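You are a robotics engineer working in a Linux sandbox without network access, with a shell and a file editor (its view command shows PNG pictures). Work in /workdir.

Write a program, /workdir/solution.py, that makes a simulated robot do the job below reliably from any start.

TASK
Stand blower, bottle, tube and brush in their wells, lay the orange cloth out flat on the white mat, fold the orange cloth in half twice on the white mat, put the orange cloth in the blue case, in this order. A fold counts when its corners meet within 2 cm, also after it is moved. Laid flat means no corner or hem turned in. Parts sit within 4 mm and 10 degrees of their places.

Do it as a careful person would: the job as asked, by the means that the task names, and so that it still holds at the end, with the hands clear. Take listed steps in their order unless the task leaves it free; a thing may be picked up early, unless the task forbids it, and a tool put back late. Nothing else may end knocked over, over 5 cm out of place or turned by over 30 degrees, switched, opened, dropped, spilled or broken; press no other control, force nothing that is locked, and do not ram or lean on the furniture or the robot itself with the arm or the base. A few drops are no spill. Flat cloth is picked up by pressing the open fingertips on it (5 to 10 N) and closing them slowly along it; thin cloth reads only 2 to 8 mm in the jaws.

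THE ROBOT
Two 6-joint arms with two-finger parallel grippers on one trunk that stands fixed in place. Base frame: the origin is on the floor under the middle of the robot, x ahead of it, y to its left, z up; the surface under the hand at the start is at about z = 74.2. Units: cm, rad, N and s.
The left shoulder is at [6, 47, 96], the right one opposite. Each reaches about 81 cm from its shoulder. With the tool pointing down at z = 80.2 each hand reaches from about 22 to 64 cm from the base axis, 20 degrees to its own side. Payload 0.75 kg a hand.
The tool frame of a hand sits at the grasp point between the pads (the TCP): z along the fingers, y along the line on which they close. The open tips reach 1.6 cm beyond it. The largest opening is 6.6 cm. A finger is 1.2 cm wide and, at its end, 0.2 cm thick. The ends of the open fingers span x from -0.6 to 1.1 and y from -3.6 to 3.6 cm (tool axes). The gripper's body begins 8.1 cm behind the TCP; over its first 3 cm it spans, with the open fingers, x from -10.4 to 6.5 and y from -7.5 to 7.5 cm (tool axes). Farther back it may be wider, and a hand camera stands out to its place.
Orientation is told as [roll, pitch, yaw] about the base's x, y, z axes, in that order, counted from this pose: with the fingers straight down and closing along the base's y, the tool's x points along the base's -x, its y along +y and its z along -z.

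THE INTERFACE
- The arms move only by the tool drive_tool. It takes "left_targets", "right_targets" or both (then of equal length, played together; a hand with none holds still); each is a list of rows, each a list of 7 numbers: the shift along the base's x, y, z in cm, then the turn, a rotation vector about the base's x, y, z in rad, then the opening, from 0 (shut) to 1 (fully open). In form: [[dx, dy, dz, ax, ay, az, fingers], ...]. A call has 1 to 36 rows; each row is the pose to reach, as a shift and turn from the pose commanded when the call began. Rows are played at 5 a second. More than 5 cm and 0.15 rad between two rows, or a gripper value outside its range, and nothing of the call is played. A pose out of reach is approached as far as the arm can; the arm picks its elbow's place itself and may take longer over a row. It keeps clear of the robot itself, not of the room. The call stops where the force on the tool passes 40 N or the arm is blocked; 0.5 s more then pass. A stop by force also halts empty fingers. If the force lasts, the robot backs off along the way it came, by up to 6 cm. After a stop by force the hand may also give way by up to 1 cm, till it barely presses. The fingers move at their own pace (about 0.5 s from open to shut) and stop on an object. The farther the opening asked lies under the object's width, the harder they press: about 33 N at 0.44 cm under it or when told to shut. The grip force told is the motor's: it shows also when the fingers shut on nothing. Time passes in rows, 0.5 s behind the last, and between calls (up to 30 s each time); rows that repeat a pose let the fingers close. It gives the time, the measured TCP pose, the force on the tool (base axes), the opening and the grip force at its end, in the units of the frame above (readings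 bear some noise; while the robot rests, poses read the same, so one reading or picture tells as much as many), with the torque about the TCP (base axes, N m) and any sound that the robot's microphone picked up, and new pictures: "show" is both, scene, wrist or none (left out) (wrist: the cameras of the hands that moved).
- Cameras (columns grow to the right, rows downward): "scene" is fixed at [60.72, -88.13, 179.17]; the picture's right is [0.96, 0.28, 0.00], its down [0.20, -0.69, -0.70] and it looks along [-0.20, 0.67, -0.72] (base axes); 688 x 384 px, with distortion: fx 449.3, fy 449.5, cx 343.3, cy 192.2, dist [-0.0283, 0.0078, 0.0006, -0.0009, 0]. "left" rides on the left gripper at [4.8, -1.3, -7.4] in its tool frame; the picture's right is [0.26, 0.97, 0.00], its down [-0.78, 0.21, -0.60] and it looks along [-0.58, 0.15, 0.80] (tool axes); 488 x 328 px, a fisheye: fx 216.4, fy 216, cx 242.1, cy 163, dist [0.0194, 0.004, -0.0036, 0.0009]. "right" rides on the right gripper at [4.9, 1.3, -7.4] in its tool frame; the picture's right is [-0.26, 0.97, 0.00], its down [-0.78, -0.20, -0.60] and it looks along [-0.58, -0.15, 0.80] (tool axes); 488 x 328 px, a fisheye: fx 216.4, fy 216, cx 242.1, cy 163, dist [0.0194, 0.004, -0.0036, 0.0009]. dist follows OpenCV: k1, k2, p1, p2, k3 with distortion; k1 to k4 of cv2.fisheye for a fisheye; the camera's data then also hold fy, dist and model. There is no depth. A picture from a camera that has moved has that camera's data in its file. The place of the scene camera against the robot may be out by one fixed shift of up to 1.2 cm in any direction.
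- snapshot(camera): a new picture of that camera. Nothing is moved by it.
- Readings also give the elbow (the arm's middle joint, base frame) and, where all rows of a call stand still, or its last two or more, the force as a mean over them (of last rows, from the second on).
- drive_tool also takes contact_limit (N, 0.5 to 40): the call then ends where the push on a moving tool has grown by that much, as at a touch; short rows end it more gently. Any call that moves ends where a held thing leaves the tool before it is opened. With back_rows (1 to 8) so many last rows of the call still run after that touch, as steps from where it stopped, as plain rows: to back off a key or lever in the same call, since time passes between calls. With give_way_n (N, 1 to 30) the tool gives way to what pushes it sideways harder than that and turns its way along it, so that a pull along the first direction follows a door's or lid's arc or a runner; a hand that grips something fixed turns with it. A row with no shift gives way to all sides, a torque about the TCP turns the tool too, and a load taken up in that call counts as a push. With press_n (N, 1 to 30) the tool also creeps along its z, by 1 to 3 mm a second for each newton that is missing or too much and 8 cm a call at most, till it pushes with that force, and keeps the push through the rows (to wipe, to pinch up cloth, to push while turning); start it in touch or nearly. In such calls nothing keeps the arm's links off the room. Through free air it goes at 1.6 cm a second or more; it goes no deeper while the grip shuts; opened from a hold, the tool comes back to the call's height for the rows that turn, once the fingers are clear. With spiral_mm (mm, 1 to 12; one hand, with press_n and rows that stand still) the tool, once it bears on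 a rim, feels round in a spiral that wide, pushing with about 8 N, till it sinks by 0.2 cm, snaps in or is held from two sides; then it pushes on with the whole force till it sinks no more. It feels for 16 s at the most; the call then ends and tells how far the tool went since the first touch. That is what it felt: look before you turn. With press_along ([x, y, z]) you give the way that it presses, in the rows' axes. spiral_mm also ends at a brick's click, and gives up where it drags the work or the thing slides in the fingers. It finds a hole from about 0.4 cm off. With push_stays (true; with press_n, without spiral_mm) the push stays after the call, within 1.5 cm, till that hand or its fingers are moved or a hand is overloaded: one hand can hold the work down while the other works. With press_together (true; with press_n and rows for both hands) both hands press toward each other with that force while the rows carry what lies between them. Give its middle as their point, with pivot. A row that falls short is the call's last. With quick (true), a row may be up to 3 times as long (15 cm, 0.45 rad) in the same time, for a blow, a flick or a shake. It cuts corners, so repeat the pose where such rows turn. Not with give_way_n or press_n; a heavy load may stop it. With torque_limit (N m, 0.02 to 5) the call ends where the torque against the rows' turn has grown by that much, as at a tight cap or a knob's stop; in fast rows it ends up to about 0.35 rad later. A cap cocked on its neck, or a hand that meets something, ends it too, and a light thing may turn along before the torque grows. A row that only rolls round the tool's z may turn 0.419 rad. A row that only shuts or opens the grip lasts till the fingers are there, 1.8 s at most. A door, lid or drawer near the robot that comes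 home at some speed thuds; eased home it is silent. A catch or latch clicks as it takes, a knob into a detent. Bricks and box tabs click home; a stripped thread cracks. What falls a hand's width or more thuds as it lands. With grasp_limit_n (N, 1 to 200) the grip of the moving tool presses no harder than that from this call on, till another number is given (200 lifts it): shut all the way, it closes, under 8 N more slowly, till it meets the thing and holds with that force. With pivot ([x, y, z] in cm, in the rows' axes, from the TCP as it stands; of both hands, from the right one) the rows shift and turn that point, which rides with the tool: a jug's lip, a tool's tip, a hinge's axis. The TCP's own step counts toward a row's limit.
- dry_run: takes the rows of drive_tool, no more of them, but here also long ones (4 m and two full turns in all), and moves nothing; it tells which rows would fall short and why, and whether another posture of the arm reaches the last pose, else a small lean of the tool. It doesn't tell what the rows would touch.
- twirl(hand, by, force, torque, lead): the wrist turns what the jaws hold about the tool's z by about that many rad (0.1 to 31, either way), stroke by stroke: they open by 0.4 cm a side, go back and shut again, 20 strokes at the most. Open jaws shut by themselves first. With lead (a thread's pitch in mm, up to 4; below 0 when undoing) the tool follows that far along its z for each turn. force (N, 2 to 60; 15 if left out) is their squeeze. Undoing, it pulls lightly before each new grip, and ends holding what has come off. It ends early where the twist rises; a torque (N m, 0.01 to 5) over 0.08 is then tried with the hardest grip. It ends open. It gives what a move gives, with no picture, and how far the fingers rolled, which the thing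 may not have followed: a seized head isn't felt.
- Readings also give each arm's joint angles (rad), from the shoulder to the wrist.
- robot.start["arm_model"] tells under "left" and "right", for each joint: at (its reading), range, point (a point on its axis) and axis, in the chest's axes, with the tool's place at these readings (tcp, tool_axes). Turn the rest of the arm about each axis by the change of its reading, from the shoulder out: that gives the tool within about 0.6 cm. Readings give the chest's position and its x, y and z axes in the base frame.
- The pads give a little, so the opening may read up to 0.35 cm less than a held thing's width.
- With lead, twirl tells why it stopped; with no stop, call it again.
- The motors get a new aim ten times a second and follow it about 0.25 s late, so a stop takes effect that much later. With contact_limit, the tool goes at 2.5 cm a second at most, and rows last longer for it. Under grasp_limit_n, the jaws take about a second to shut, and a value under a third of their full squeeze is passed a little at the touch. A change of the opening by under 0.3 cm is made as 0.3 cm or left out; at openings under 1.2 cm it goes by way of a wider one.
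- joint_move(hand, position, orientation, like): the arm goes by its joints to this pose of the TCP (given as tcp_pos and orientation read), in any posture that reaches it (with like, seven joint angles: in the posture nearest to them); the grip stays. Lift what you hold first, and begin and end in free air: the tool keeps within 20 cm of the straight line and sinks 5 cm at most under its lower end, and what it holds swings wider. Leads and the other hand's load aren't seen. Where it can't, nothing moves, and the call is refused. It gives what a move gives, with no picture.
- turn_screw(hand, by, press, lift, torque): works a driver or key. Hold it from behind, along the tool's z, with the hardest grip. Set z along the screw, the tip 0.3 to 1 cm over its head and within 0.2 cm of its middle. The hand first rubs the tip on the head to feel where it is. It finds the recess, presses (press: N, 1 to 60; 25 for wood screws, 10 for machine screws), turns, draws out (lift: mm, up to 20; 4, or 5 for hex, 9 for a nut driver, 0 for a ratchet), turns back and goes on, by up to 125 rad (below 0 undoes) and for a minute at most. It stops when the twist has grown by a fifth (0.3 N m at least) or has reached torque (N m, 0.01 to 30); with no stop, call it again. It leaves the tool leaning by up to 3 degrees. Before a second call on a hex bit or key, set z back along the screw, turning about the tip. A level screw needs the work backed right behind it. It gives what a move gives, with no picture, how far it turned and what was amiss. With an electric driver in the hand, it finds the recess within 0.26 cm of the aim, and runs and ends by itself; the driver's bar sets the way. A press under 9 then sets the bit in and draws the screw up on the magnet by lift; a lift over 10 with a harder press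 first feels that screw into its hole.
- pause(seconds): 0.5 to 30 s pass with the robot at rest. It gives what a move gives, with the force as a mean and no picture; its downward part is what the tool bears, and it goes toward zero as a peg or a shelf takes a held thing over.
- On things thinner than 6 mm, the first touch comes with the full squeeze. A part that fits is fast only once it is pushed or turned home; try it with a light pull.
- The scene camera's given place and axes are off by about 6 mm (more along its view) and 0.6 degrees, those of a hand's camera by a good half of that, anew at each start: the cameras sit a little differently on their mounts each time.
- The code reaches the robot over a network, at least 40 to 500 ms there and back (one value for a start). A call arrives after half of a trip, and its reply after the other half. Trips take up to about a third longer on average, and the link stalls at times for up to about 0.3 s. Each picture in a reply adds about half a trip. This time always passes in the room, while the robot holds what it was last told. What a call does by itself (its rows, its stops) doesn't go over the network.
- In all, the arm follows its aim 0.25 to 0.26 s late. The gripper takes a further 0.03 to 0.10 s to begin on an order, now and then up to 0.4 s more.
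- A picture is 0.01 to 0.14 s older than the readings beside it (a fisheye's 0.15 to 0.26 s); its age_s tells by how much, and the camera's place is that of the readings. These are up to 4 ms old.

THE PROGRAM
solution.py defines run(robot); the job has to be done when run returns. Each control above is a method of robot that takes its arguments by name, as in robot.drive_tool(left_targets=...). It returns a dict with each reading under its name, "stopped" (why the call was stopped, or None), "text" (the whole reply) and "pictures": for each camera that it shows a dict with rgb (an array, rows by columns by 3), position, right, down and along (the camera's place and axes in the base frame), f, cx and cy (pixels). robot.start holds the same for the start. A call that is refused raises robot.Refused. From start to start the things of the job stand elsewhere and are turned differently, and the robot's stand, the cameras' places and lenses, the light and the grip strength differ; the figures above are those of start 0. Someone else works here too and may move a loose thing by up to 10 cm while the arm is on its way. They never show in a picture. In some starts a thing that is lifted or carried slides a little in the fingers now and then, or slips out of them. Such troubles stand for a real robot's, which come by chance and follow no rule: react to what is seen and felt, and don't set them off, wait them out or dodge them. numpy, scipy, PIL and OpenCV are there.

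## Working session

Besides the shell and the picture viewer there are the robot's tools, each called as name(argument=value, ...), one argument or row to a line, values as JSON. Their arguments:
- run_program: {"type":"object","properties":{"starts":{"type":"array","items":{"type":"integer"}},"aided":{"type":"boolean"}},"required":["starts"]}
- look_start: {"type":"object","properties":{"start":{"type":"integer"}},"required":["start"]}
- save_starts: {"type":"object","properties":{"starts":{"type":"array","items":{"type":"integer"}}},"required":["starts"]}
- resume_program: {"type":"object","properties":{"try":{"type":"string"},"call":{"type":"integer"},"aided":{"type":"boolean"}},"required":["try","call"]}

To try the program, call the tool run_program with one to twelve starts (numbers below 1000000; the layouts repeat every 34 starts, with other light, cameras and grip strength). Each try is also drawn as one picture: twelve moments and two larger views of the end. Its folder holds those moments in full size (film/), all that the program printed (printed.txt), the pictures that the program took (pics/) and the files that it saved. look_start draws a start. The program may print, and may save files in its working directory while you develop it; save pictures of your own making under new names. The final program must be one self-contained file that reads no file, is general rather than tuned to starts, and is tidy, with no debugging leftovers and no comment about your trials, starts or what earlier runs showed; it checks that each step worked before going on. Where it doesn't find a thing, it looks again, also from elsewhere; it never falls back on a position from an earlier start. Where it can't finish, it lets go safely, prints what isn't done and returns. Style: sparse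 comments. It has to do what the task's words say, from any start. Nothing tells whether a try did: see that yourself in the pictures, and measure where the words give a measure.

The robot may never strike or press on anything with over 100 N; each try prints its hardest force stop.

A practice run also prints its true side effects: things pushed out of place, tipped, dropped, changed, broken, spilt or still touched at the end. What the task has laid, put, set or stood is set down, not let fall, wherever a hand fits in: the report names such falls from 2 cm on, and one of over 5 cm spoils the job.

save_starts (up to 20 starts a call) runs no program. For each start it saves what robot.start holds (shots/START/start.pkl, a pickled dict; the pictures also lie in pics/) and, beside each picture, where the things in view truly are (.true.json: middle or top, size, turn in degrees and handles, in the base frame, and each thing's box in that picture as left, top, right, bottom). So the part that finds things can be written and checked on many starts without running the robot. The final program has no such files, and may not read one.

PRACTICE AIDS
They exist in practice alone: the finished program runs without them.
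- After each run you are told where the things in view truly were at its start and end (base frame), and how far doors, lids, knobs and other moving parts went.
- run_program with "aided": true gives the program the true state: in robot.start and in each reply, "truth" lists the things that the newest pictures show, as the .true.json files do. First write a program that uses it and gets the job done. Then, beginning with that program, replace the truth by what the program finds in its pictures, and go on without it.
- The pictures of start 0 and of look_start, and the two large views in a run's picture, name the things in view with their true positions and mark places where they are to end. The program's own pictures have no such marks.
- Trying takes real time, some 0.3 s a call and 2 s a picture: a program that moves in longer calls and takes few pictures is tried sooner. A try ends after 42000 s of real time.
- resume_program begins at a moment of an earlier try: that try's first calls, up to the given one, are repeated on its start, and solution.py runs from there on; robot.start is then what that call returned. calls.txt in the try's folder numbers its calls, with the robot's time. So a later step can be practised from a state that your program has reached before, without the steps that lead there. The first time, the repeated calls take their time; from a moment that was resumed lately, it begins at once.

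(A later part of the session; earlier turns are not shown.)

View /workdir/v/a.png

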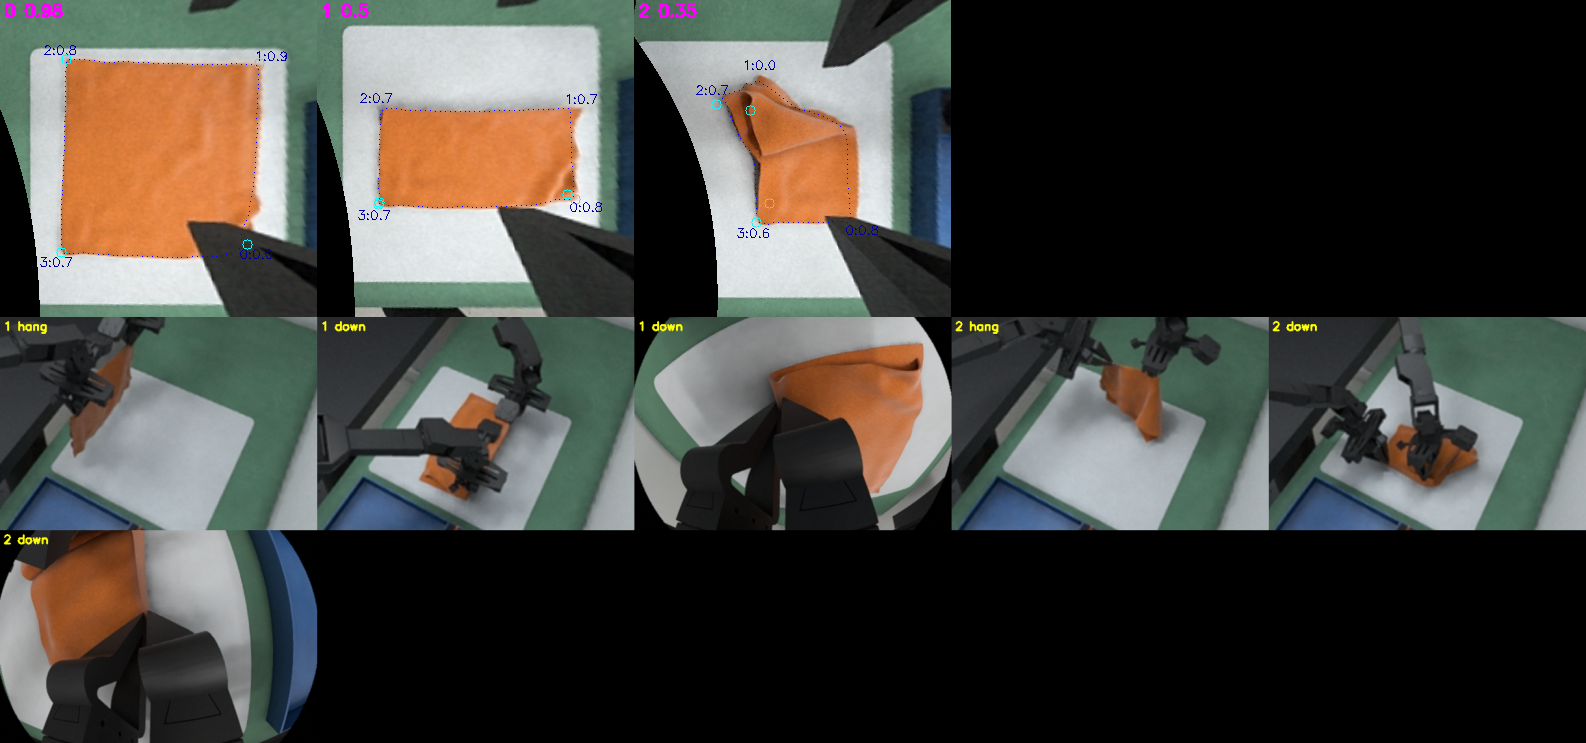

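```bash
cd /workdir; ls; wc -l src/*.py; cat build.sh; cat src/a_core.py
```

```text
both.py
build.sh
cal1.pkl
cal1.py
cal13.pkl
cal2.py
cam0.py
dev.py
e1.py
e10.py
e11.py
e12.py
e13.py
e14.py
e15.py
e16.py
e17.py
e18.py
e19.py
e2.py
e20.py
e3.py
e4.py
e5.py
e6.py
e7.py
e8.py
e9.py
kin0.py
lib.py
notes.py
pics
runs
shots
show.sh
solution.py
src
src_bak1
src_bak2
start0
t.py
t2.py
v
  645 src/a_core.py
   90 src/b_survey.py
  217 src/c_things.py
  467 src/d_items.py
  109 src/e_outline.py
  275 src/f_cloth.py
   46 src/g_fold.py
 1849 total
#!/bin/bash
# usage: build.sh [experiment.py]
cd /workdir
if [ -n "$1" ]; then cat src/[a-y]_*.py dev.py "$1" > solution.py; else cat src/[a-z]_*.py | grep -v "#D$" > solution.py; fi
cat src/[a-y]_*.py dev.py > lib.py
python3 -c "import ast;ast.parse(open('solution.py').read())"
"""Packs a cleaning kit: four items into their wells, then a cloth, spread and folded twice, into the case."""
import copy
import itertools

import cv2
import numpy as np
from scipy import ndimage, optimize
from scipy.spatial.transform import Rotation

TABLE_Z, MAT_Z = 74.0, 74.2
MAT_HALF = 19.5
NEAR_EDGE, FAR_WALL, SIDE_WALL = -23.5, 31.5, 61.5  # the table's bounds, from the middle of the mat
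STAND_X, STAND_Z = 18.0, 83.4  # the front edge of the plate that carries the arms
UP = np.array([0.0, 0.0, 1.0])
TOOL_DOWN = np.diag([-1.0, 1.0, -1.0])
JOINTS = [0, 1, 3, 4, 5, 6]
FULL_OPEN = 6.6
HAND_LENGTH, EASY_REACH = 21.6, 57.5
TIP = np.array([0.26, 0.0, 1.6])


class Trouble(Exception):
    """A step that cannot be done."""


class OutOfReach(Trouble):
    pass


# ---------------------------------------------------------------- geometry

def rot(vector):
    return cv2.Rodrigues(np.asarray(vector, float))[0]


def rotvec(matrix):
    return Rotation.from_matrix(matrix).as_rotvec()


def orthonormal(matrix):
    u, _, v = np.linalg.svd(np.asarray(matrix, float))
    return u @ v


def norm(v):
    return np.linalg.norm(v, axis=-1)


def unit(v):
    v = np.asarray(v, float)
    return v / (norm(v)[..., None] + 1e-12)


def at_height(xy, z):
    xy = np.asarray(xy, float)
    return np.concatenate([xy[..., :2], np.broadcast_to(z, xy.shape[:-1])[..., None]], -1)


def heading(angle):
    return np.array([np.cos(angle), np.sin(angle), 0.0])


def bearing(v):
    return np.arctan2(v[1], v[0])


def cross(a, b):
    return a[..., 0] * b[..., 1] - a[..., 1] * b[..., 0]


def wrap(angle, period=2 * np.pi):
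    return (angle + period / 2) % period - period / 2


def attitude(yaw, tilt=0.0, roll=0.0):
    """Fingers down, swung by tilt towards the bearing yaw, then rolled about their own axis."""
    return rot(UP * yaw) @ rot([0, -tilt, 0]) @ rot(UP * roll) @ TOOL_DOWN


def sample(image, uv):
    uv = np.asarray(uv, np.float32)
    flat = uv.reshape(-1, 1, 2) if uv.ndim != 3 else uv
    out = cv2.remap(image, flat, None, cv2.INTER_LINEAR, borderValue=(np.nan,) * 4)
    return out.reshape(uv.shape[:-1] + image.shape[2:])


def peak(profile, score=None):
    """Sub-sample place and height of each row's maximum."""
    score = np.nan_to_num(profile if score is None else score)
    rows = np.arange(len(profile))
    j = np.clip(score.argmax(1), 1, profile.shape[1] - 2)
    a, b, c = (np.nan_to_num(profile[rows, j + k]) for k in (-1, 0, 1))
    shift = np.clip(0.5 * (a - c) / np.minimum(a - 2 * b + c, -1e-6), -1, 1)
    return j + shift, np.where((b >= a) & (b >= c), score[rows, j], 0)


# ---------------------------------------------------------------- cameras

BLACK, WHITE, GREEN, TEAL, YELLOW, ORANGE, RED, BLUE = range(8)
# each colour as it is lit plainly, with a sheen, and in shade
PALETTE = np.array([[(32, 32, 32)] * 3, [(130, 130, 130)] * 3, [(82, 116, 95), (82, 116, 95), (40, 58, 46)],
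                    [(35, 105, 102), (110, 152, 150), (32, 58, 56)], [(137, 115, 29), (190, 172, 100), (70, 58, 18)],
                    [(165, 88, 38), (190, 125, 85), (80, 42, 18)], [(100, 38, 32), (150, 90, 84), (55, 24, 21)],
                    [(70, 105, 155), (110, 135, 170), (25, 45, 75)]], np.float32)


def tint(rgb):
    level = rgb.mean(-1, keepdims=True)
    return np.concatenate([(rgb - level) / (3 * level + 12), 0.08 * np.log(np.clip(level, 32, 130))], -1)


def likeness(rgb):
    """How much each pixel is of each colour of the palette."""
    tints = tint(PALETTE).reshape(-1, 4)
    score = (tint(rgb) @ tints.T - 0.5 * norm(tints) ** 2) / 0.03**2
    score = np.exp(score.reshape(rgb.shape[:-1] + PALETTE.shape[:2]).max(-1) - score.max(-1, keepdims=True))
    return score / score.sum(-1, keepdims=True)


class View:
    """A picture with the pose of its camera."""

    def __init__(self, picture):
        self.rgb = picture["rgb"]
        self.p = np.array(picture["position"], float)
        self.R = orthonormal(np.array([picture["right"], picture["down"], picture["along"]]).T)
        self.f = np.array([picture["f"], picture.get("fy", picture["f"])])
        self.c = np.array([picture["cx"], picture["cy"]])
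        self.dist = np.r_[picture.get("dist", []), np.zeros(5)]
        self.fisheye = picture.get("model") == "fisheye"
        self.white = np.ones(3)
        self.hidden = None

    def placed(self, p, R):
        view = copy.copy(self)
        view.p, view.R = p, R
        return view

    def project(self, points):
        X = (np.asarray(points, float) - self.p) @ self.R
        k = self.dist
        if self.fisheye:
            r = np.hypot(X[..., 0], X[..., 1]) + 1e-9
            t = np.minimum(np.arctan2(r, X[..., 2]), 1.6)
            bent = t * (1 + t**2 * (k[0] + t**2 * (k[1] + t**2 * (k[2] + t**2 * k[3]))))
            return X[..., :2] * (bent / r)[..., None] * self.f + self.c
        depth = np.maximum(X[..., 2], 1.0)
        x, y = np.clip(X[..., 0] / depth, -2, 2), np.clip(X[..., 1] / depth, -2, 2)
        r2 = x * x + y * y
        s = 1 + r2 * (k[0] + r2 * (k[1] + r2 * k[4]))
        return np.stack([x * s + 2 * k[2] * x * y + k[3] * (r2 + 2 * x * x),
                         y * s + k[2] * (r2 + 2 * y * y) + 2 * k[3] * x * y], -1) * self.f + self.c

    def rays(self, uv):
        m = (np.asarray(uv, float) - self.c) / self.f
        k = self.dist
        if self.fisheye:
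            t = r = norm(m) + 1e-9
            for _ in range(5):
                t = r / (1 + t**2 * (k[0] + t**2 * (k[1] + t**2 * (k[2] + t**2 * k[3]))))
            return np.concatenate([m * (np.sin(t) / r)[..., None], np.cos(t)[..., None]], -1) @ self.R.T
        x, y = m[..., 0], m[..., 1]
        for _ in range(5):
            r2 = x * x + y * y
            s = 1 + r2 * (k[0] + r2 * (k[1] + r2 * k[4]))
            x, y = ((m[..., 0] - 2 * k[2] * x * y - k[3] * (r2 + 2 * x * x)) / s,
                    (m[..., 1] - k[2] * (r2 + 2 * y * y) - 2 * k[3] * x * y) / s)
        return unit(np.stack([x, y, np.ones_like(x)], -1)) @ self.R.T

    def on_plane(self, uv, z):
        ray = self.rays(uv)
        return self.p + ray * ((z - self.p[2]) / np.minimum(ray[..., 2], -1e-3))[..., None]

    def colours(self, blur=0.7):
        rgb = cv2.GaussianBlur(self.rgb.astype(np.float32), (0, 0), blur) / self.white.astype(np.float32)
        if self.hidden is not None:
            rgb[self.hidden] = np.nan
        return rgb

    def across(self, points, tangents, reach):
        """Pixel strips that cross an outline from its left to its right."""
        uv = self.project(points)
        t = unit(self.project(points + 0.02 * unit(tangents)) - uv)
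        normal = np.c_[-t[:, 1], t[:, 0]]
        steps = np.arange(-reach, reach + 0.1, 0.5)
        return uv, normal, steps, uv[:, None] + normal[:, None] * steps[None, :, None]

    def edges(self, points, outward, colours, reach):
        """Looks near these points for where their colours end; gives which were found, the pixels and normals."""
        uv, normal, steps, strips = self.across(points, np.cross(outward, points - self.p), reach + 4)
        rgb = sample(self.colours(0.5), strips)
        change = norm(rgb[:, 10:-6] - rgb[:, 6:-10])
        ends = (change > 7) & (change >= ndimage.maximum_filter1d(change, 3))
        if colours is not None:
            inner, outer = rgb[:, 4:-12] + 4, rgb[:, 12:-4] + 4
            brighter = np.log(inner.mean(-1) / outer.mean(-1)) * np.where(colours == BLACK, -1, 1)[:, None]
            richer = ((tint(inner) - tint(outer))[..., :3] * unit(tint(PALETTE[colours, :1])[..., :3])).sum(-1)
            ends &= np.where(colours[:, None] <= WHITE, brighter > 0.12, richer > 0.02)
        j, height = peak(change, np.where(ends, np.sqrt(change) * (1 - 0.05 * np.abs(steps[8:-8])), 0))
        return height > 0, uv + normal * (steps[8] + 0.5 * j)[:, None], normal


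def greenness(rgb):
    return (rgb[..., 1] - rgb[..., 0]) / (rgb.sum(-1) + 20)


class Grid:
    """A top view of a level plane; rows run along x and columns along y."""

    def __init__(self, centre, half, step):
        half = np.broadcast_to(half, 2)
        self.step = step
        self.origin = np.asarray(centre[:2], float) - half
        self.shape = tuple(int(round(2 * h / step)) + 1 for h in half)
        self.xy = self.origin + step * np.stack(np.indices(self.shape), -1)

    def draw(self, view, image, z):
        return sample(image, view.project(at_height(self.xy, z)))

    def cell(self, xy):
        return (np.asarray(xy)[..., :2] - self.origin) / self.step


# ---------------------------------------------------------------- the mat as a landmark

class Mat:
    def __init__(self, centre, yaw):
        self.centre, self.yaw = at_height(centre, MAT_Z), yaw
        self.R = rot(UP * yaw)
        along = np.arange(-17, 17.1)
        sides = [heading(yaw + k * np.pi / 2) for k in range(4)]
        self.edge = np.vstack([self.centre + MAT_HALF * n + np.outer(along, np.cross(n, UP)) for n in sides])
        self.tangent = np.repeat([np.cross(n, UP) for n in sides], len(along), 0)

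    def point(self, x, y, z=0.0):
        return self.centre + self.R @ np.array([x, y, z], float)

    def local(self, points):
        return (at_height(points, MAT_Z) - self.centre) @ self.R[:, :2]

    def ground(self, points):
        return np.where(np.abs(self.local(points)).max(-1) < MAT_HALF, MAT_Z, TABLE_Z)

    def on_table(self, points, margin=0.0):
        x, y = np.moveaxis(self.local(points), -1, 0)
        return (x > NEAR_EDGE + margin) & (x < FAR_WALL - margin) & (np.abs(y) < SIDE_WALL - margin)

    @classmethod
    def find(cls, views):
        """The best match of a white square in a green surround, or None."""
        grid = Grid((48, 0), (50, 60), 0.5)
        evidence = np.zeros((2,) + grid.shape, np.float32)
        for view in views:
            top = np.nan_to_num(grid.draw(view, view.colours(), MAT_Z))
            green = (greenness(top) > 0.075) & (top[..., 1] > top[..., 2])
            white = ~green & (top.min(-1) > 0.7 * top.max(-1)) & (top.min(-1) > 0.62 * np.percentile(top.min(-1), 95))
            evidence += np.array([white, green]) * (1.0 if view.fisheye else 2.0)
        offsets = Grid((0, 0), 30, 0.5).xy
        best = (0.0, None, None)
        for yaw in np.radians(np.arange(-44, 46, 2)):
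            reach = np.abs(offsets @ rot(UP * yaw)[:2, :2]).max(-1)
            inner = ((reach > MAT_HALF - 4) & (reach < MAT_HALF)).astype(np.float32)
            outer = ((reach > MAT_HALF) & (reach < MAT_HALF + 3)).astype(np.float32)
            sums = [cv2.filter2D(evidence[0] - evidence[1], -1, k / k.sum(), borderType=cv2.BORDER_CONSTANT)
                    for k in (inner, -outer)]
            score = np.minimum(sums[0], -sums[1]) + 0.5 * (sums[0] - sums[1])
            i = np.unravel_index(score.argmax(), score.shape)
            if score[i] > best[0]:
                best = (score[i], grid.xy[i], yaw)
        return cls(best[1], best[2]) if best[0] > 0.5 else None

    def edges_in(self, view, reach):
        """Edge points of the mat, the pixels where they show, and the edge normals there."""
        uv, normal, steps, strips = view.across(self.edge, self.tangent, reach + 4)
        rgb = sample(view.colours(), strips)
        red, green = rgb[..., 0], greenness(rgb)
        fits = ((green[:, :-12] - green[:, 12:] > 0.05) & (green[:, :-12] > 0.07) & (np.abs(green[:, 12:]) < 0.07)
                & (red[:, 12:] > 1.5 * red[:, :-12]) & (red[:, :-12] > 15) & (rgb[:, :-12, 1] > rgb[:, :-12, 2]))
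        rise = red[:, 8:-4] - red[:, 4:-8]
        j, height = peak(rise, np.where(fits, rise, 0))
        found = height > 8
        return self.edge[found], (uv + normal * (steps[6] + 0.5 * j)[:, None])[found], normal[found]

    def white_in(self, view):
        inside = self.centre + 0.85 * (self.edge - self.centre)
        rgb = sample(view.rgb.astype(np.float32), view.project(inside))
        rgb = rgb[(rgb.min(-1) > 70) & (rgb.min(-1) > 0.7 * rgb.max(-1)) & (rgb.max(-1) < 250)]
        return rgb / rgb.mean(-1, keepdims=True)


def finger_outline():
    """Points and tangents on the outline of the open fingertips, in tool axes."""
    runs = (([-0.22, 3.33, 1.59], [0.74, 3.33, 1.59], np.linspace(0.25, 0.75, 6), -1),
            ([-0.22, 3.33, 1.59], [-0.574, 3.425, 0.59], np.linspace(0.3, 3, 10), 1),
            ([0.74, 3.586, 1.59], [0.947, 4.005, 0.59], np.linspace(0.3, 2.5, 10), -1))
    points, tangents = [], []
    for side in (-1, 1):
        for a, b, steps, sense in runs:
            a, b = np.multiply(a, [1, side, 1]), np.multiply(b, [1, side, 1])
            points += [a + (b - a) * t for t in steps]
            tangents += [(b - a) * sense * side] * len(steps)
    return np.array(points), np.array(tangents)


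# ---------------------------------------------------------------- one arm

class Arm:
    """Kinematics, calibration and motion of one arm. Poses are true TCP poses unless named nominal."""

    # joint zeros, base shift, base tilt, link lengths, camera shift, camera turn, tool shift
    PRIOR = np.r_[0.04, 0.015, 0.015, [0.04] * 3, 2.0, 2.0, 0.6, [0.01] * 2, [0.2] * 2, [0.5] * 3, [0.006] * 3, [0.05] * 3]
    FRICTION = np.array([2.0, 19.5, 5.5, 2.0, 3.5, 1.0]) / 1000

    def __init__(self, rig, name):
        self.rig, self.name = rig, name
        self.side = 1 if name == "left" else -1
        start = rig.reading
        model = start["arm_model"][name]
        chest, axes = np.array(start["chest position"]), orthonormal(np.array(start["chest axes"]).T)
        self.q0 = np.array(model["at"])[JOINTS]
        self.limits = np.array(model["range"])[JOINTS]
        self.points = chest + np.array(model["point"])[JOINTS] @ axes.T
        self.axes = unit(np.array(model["axis"])[JOINTS]) @ axes.T
        self.p0, self.R0 = chest + axes @ model["tcp"], axes @ orthonormal(np.array(model["tool_axes"]).T)
        self.shoulder = self.points[1]
        self.errors = np.zeros(len(self.PRIOR))
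        self.play = np.zeros(6)
        self.grip = 1.0
        self.white = np.ones(3)
        self.hidden = None
        self.mount = None
        self.sightings = []
        self.finger_edges = None

    # -- model

    @property
< truncated lines 396-421 >
...axes, and the points and axes of the joints."""
        e = self.errors if errors is None else errors
        R = rot([e[9], e[10], 0])
        t = self.shoulder - R @ self.shoulder + e[6:9]
        points, axes = np.empty((6, 3)), np.empty((6, 3))
        for i in range(6):
            if i in (2, 3):
                t = t + R @ unit(self.points[i] - self.points[i - 1]) * e[9 + i]
            points[i], axes[i] = R @ self.points[i] + t, R @ self.axes[i]
            R = R @ rot(self.axes[i] * (q[i] + e[i] - self.q0[i]))
            t = points[i] - R @ self.points[i]
        return R @ (self.p0 + self.R0 @ e[19:22]) + t, R @ self.R0, points, axes

    def nominal(self, q):
        return self.forward(q, np.zeros_like(self.errors))[:2]

    def inverse(self, p, R, q=None):
        """Joint readings for a pose, well inside the joints' ranges, or None."""
        if q is None:
            yaw = bearing(p - 20 * R[:, 2] - self.shoulder)
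            roll = rotvec(attitude(yaw).T @ R)[2]
            q = np.array([-self.side * yaw, 0.3, 1.3, 0, 1.2, roll * np.sign(self.axes[5] @ self.R0[:, 2])])
        low, high = self.limits[:, 0] + 0.08, self.limits[:, 1] - 0.08
        low[2] = 0.45
        for _ in range(25):
            now, turn, points, axes = self.forward(q)
            miss = np.r_[p - now, 20 * rotvec(R @ turn.T)]
            if np.abs(miss).max() < 0.005:
                return q
            J = np.vstack([np.cross(axes, now - points).T, 20 * axes.T])
            step = np.linalg.solve(J.T @ J + 0.05 * np.eye(6), J.T @ miss)
            q = np.clip(q + step * min(1, 0.5 / np.abs(step).max()), low, high)
        return None

    def leaning(self, tip, closing, leans):
        """The first of these leans (level vectors, rad) that leaves the arm an easy reach, else the best."""
        tilts = norm(leans)[:, None]
        along = unit(leans) * np.sin(tilts) - UP * np.cos(tilts)
        wrist = tip - HAND_LENGTH * along - self.shoulder - self.errors[6:9]
        reach = norm(wrist) + 0.25 * np.maximum(0.0, -wrist[:, 2])
        best = np.argmin(np.maximum(reach, EASY_REACH))
        z = along[best]
        y = unit(np.cross(z, heading(closing + np.pi / 2)))
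        R = np.array([np.cross(y, z), y, z]).T
        return (tip - R @ TIP, R), reach[best]

    def hand(self, tip, closing, lean=np.zeros(3)):
        """A pose with the fingertips at tip and tool y along the bearing closing, leaning out as far as the reach needs."""
        outward = heading(bearing(tip - self.shoulder))
        return self.leaning(tip, closing, lean + np.outer(np.linspace(0, 1.3, 200), outward))[0]

    def level_hand(self, tip, closing, lean=np.zeros(3)):
        """As hand, but with both fingertips at one height; None where no such pose reaches."""
        across = heading(closing + np.pi / 2)
        outward = across * np.sign(across @ (tip - self.shoulder))
        pose, reach = self.leaning(tip, closing, np.outer(np.arange(lean @ outward, 0.76, 0.02), outward))
        return pose if reach < EASY_REACH + 0.8 else None

    def reach(self, pose):
        """How far the wrist lies from the shoulder."""
        p, R = pose
        return norm(p + R @ TIP - HAND_LENGTH * R[:, 2] - self.shoulder - self.errors[6:9])

    def reaches(self, *poses):
        """Whether these poses keep the elbow and the wrist bent."""
        return all(self.reach(pose) < EASY_REACH + 0.8 and (q := self.inverse(*pose)) is not None and q[4] > 0.17 for pose in poses)

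    def camera(self, p, R, errors=None):
        e = self.errors if errors is None else errors
        return p + R @ (self.mount[0] + e[13:16]), R @ rot(e[16:19]) @ self.mount[1]

    def view(self, reading):
        view = View(reading["pictures"][self.name])
        view.q = np.array(reading[self.name + "_joint angles"])[JOINTS]
        view.opening = reading[self.name + "_opening"]
        view.white = self.white
        p, R = self.nominal(view.q)
        if self.mount is None:
            self.mount = R.T @ (view.p - p), R.T @ view.R
        view.hidden = self.hidden if view.opening > FULL_OPEN - 0.3 else None
        # the camera's given place is finer than the joint readings
        _, _, points, axes = self.forward(view.q, np.zeros_like(self.errors))
        J = np.vstack([np.cross(axes, view.p - points).T, 20 * axes.T])
        miss = np.r_[view.p - p - R @ self.mount[0], 20 * rotvec(view.R @ (R @ self.mount[1]).T)]
        view.q = view.q + np.linalg.solve(J.T @ J + 25 * np.eye(6), J.T @ miss)
        return self.corrected(view)

    def corrected(self, view, errors=None):
        tool = self.forward(view.q, errors)[:2]
        view = view.placed(*self.camera(*tool, errors))
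        view.tool = tool
        return view

    # -- calibration

    def fit(self, scale):
        def misses(e):
            parts = [e / self.PRIOR * scale]
            for view, (points, pixels, normal) in self.sightings:
                parts.append(0.5 * ((self.corrected(view, e).project(points) - pixels) * normal).sum(1))
            if self.finger_edges:
                view, points, pixels, normal = self.finger_edges
                seen = view.placed(*self.camera(np.zeros(3), np.eye(3), e)).project(points)
                parts.append(0.7 * ((seen - pixels) * normal).sum(1))
            return np.concatenate(parts)

        for _ in range(3):
            r = misses(self.errors)
            J = np.array([misses(self.errors + d) - r for d in np.diag(self.PRIOR * 0.01)]).T / 0.01
            weight = 1 / (1 + (r / scale) ** 2)
            weight[:len(self.PRIOR)] = 1
            self.errors = self.errors - self.PRIOR * np.linalg.solve(J.T * weight @ J, J.T * weight @ r)
        return np.median(np.abs(r[len(self.PRIOR):])) * 2

    def calibrate(self, views, mat):
        """Fits the arm's errors to the mat's edges and the outline of the fingers; gives the miss in pixels."""
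        backdrop = np.percentile([view.rgb.mean(-1) for view in views], 80, axis=0).astype(np.float32)
        backdrop = cv2.GaussianBlur(backdrop, (0, 0), 0.7)
        outline, tangents = finger_outline()
        for reach in (45, 25, 12, 5, 3):
            self.sightings = [(view, mat.edges_in(self.corrected(view), reach)) for view in views]
            if reach < 30:
                in_hand = views[0].placed(*self.camera(np.zeros(3), np.eye(3)))
                uv, normal, steps, strips = in_hand.across(outline, tangents, reach + 1)
                grey = sample(backdrop, strips)
                j, height = peak(grey[:, 4:] - grey[:, :-4])
                found = height > 8
                pixels = uv + normal * (steps[2] + 0.5 * j)[:, None]
                self.finger_edges = views[0], outline[found], pixels[found], normal[found]
            miss = self.fit(reach / 10)
        blobs = ndimage.label(backdrop < 0.4 * np.percentile(backdrop, 90))[0]
        rim = np.r_[blobs[-1], blobs[:, 0], blobs[:, -1]]
        self.hidden = ndimage.binary_dilation(ndimage.binary_fill_holes(np.isin(blobs, rim[rim > 0])), iterations=3)
        whites = np.vstack([mat.white_in(self.corrected(view)) for view in views])
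        if len(whites) > 20:
            self.white = np.median(whites, 0)
        return miss if sum(len(s[1][0]) for s in self.sightings) > 150 else np.inf

    # -- motion

    def lead(self, q, play):
        """How far the joints must be told past q to get there against sag and friction."""
        _, _, points, _ = self.forward(q)
        arm = norm((0.45 * points[2] + 0.55 * points[5] - self.shoulder)[:2])
        return q + self.FRICTION * play - np.array([0, 0.0006 * arm, 0, 0, 0, 0])

    def sweep(self, start, end, shares):
        """Poses on the way between two, swung about the shoulder and with the wrist kept off its stop."""
        ends = []
        for p, R in (start, end):
            yaw = bearing(p - self.shoulder)
            R = rot(-UP * yaw) @ R
            lean = unit(np.cross(R[:, 2], UP)) * np.arccos(np.clip(-R[2, 2], -1, 1))
            ends.append(np.r_[yaw, norm((p - self.shoulder)[:2]), p[2], lean, rotvec(rot(-lean) @ R @ TOOL_DOWN)[2]])
        change = ends[1] - ends[0]
        if abs(wrap(change[-1])) < 0.6:
            change[-1] = wrap(change[-1])
        return [(at_height(self.shoulder + x[1] * heading(x[0]), x[2]), rot(UP * x[0]) @ rot(x[3:6]) @ attitude(x[6]))
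                for x in ends[0] + np.outer(shares, change)]

    def passes(self, start, end):
        return self.reaches(*self.sweep(start, end, np.linspace(0.1, 0.9, 9)))

    def rows(self, poses, grips):
        """Rows of drive_tool that take the true tool through these poses, with the joints and their play at the end."""
        q, play = self.q, self.play
        p0, R0 = self.nominal(self.lead(q, play))
        rows, last = [], np.zeros(6)
        for (p, R), grip in zip(poses, grips):
            ahead = self.inverse(p, R, q)
            if ahead is None:
                raise OutOfReach(f"the {self.name} hand cannot reach {np.round(p)}")
            play = np.clip(play + (ahead - q) / np.maximum(0.15 * self.FRICTION, 0.001), -1, 1)
            q = ahead
            p, R = self.nominal(self.lead(q, play))
            step = np.r_[p - p0, rotvec(R @ R0.T)] - last
            last = last + step / max(1, norm(step[:3]) / 4.9, norm(step[3:]) / 0.145)
            rows.append([*map(float, last), float(grip)])
        return rows, q, play


class Rig:
    """The robot: both arms, their cameras and the scene camera."""

    def __init__(self, robot):
        self.robot = robot
        self.reading = robot.start
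        self.left, self.right = Arm(self, "left"), Arm(self, "right")
        self.arms = self.left, self.right
        self.scene_pose = None
        self.scene_white = np.ones(3)

    def call(self, tool, **arguments):
        try:
            reply = getattr(self.robot, tool)(**arguments)
        except self.robot.Refused as refusal:
            raise Trouble(f"{tool} was refused: {refusal}") from refusal
        self.reading = {**self.reading, **reply}
        return reply

    def look(self, arm):
        return arm.view({**self.reading, **self.call("snapshot", camera=arm.name)})

    def scene(self, reply=None):
        view = View((reply or self.call("snapshot", camera="scene"))["pictures"]["scene"])
        view.white = self.scene_white
        return view.placed(*self.scene_pose) if self.scene_pose else view

    def follow(self, paths, grips=None, rest=1, **options):
        """Plays equally long lists of poses, one for each arm; gives the reason for a stop, if any."""
        grips = grips or {}
        paths = {arm: list(path) + [path[-1]] * rest for arm, path in paths.items()}
        count = len(next(iter(paths.values())))
        openings = {arm: np.r_[np.linspace(arm.grip, grips.get(arm, arm.grip), count - rest + 1)[1:],
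                               [grips.get(arm, arm.grip)] * rest] for arm in paths}
        for arm, path in paths.items():
            if count > 36:
                arm.rows(path, openings[arm])
        for part in np.array_split(np.arange(count), -(-count // 36)):
            before = {arm: arm.q for arm in paths}
            plans = {arm: arm.rows([path[i] for i in part], openings[arm][part]) for arm, path in paths.items()}
            reply = self.call("drive_tool", **{arm.name + "_targets": plan[0] for arm, plan in plans.items()}, **options)
            for arm, (_, q, play) in plans.items():
                # a joint that has not moved has only taken up play
                taken_up = np.clip(play + (q - arm.q) / arm.FRICTION, -1, 1)
                arm.play = play if reply["stopped"] else np.where(np.abs(arm.q - before[arm]) > 0.005, play, taken_up)
                arm.grip = openings[arm][part[-1]]
            if reply["stopped"]:
                return reply["stopped"]
        return None

    def move(self, routes, grips=None, step=2.5, rest=1, **options):
        """Sweeps each arm through its list of poses, all in step."""
        def rows_for(arm, leg):
            poses = arm.sweep(*routes[arm][leg:leg + 2], np.linspace(0, 1, 7))
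            return 6 * max(max(norm(b[0] - a[0]) / step, norm(rotvec(b[1] @ a[1].T)) / min(0.1, 0.06 * step))
                           for a, b in zip(poses, poses[1:]))

        routes = {arm: [arm.pose] + list(route) for arm, route in routes.items()}
        paths = {arm: [] for arm in routes}
        for leg in range(len(next(iter(routes.values()))) - 1):
            shares = np.linspace(0, 1, int(max(rows_for(arm, leg) for arm in routes)) + 2)[1:]
            for arm, route in routes.items():
                paths[arm] += arm.sweep(*route[leg:leg + 2], shares)
        return self.follow(paths, grips, rest, **options)

    def trace(self, routes, grips=None, step=2.0, rest=1, leans=None, **options):
        """Moves the fingertips through lists of (point, bearing of closing), all in step."""
        nodes, leans = {}, {**dict.fromkeys(routes, np.zeros(3)), **(leans or {})}
        for arm, route in routes.items():
            closing = route[0][1] + wrap(bearing(arm.pose[1][:, 1]) - route[0][1])
            nodes[arm] = np.array([[*arm.tip, closing]] + [[*point, angle] for point, angle in route])
        misfit = {arm: rotvec(arm.pose[1] @ arm.hand(n[0, :3], n[0, 3], leans[arm])[1].T) for arm, n in nodes.items()}
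        rows = np.max([np.maximum(norm(np.diff(n[:, :3], axis=0)) / step, np.abs(np.diff(n[:, 3])) / 0.09)
                       for n in nodes.values()], axis=0)
        rows[0] = max(rows[0], max(norm(m) for m in misfit.values()) / 0.08, 1)
        marks = np.r_[0, np.cumsum(rows)]
        times = np.linspace(0, marks[-1], int(marks[-1]) + 2)[1:]
        paths = {arm: [] for arm in routes}
        for arm, n in nodes.items():
            for time in times:
                node = np.array([np.interp(time, marks, column) for column in n.T])
                R = rot(misfit[arm] * max(0, 1 - time / marks[1])) @ arm.hand(node[:3], node[3], leans[arm])[1]
                paths[arm].append((node[:3] - R @ TIP, R))
        return self.follow(paths, grips, rest, **options)

    def go(self, arm, *poses, grip=None, **options):
        return self.move({arm: poses}, None if grip is None else {arm: grip}, **options)

    def lower(self, arm, pose, heights, **options):
        """Comes down towards a pose in stages, each of which corrects what friction left of the last."""
        for height in heights:
            if self.go(arm, (pose[0] + height * UP, pose[1]), step=0.8, **options):
                return False
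        return True

    def fingers(self, grips, rows=2, **options):
        """Sets the openings and leaves the arms as they are."""
        targets = {arm.name + "_targets": [[0.0] * 6 + [float(g)] for g in np.r_[np.linspace(arm.grip, grip, rows + 1)[1:], grip]]
                   for arm, grip in grips.items()}
        for arm, grip in grips.items():
            arm.grip = grip
        return self.call("drive_tool", **targets, **options)
```

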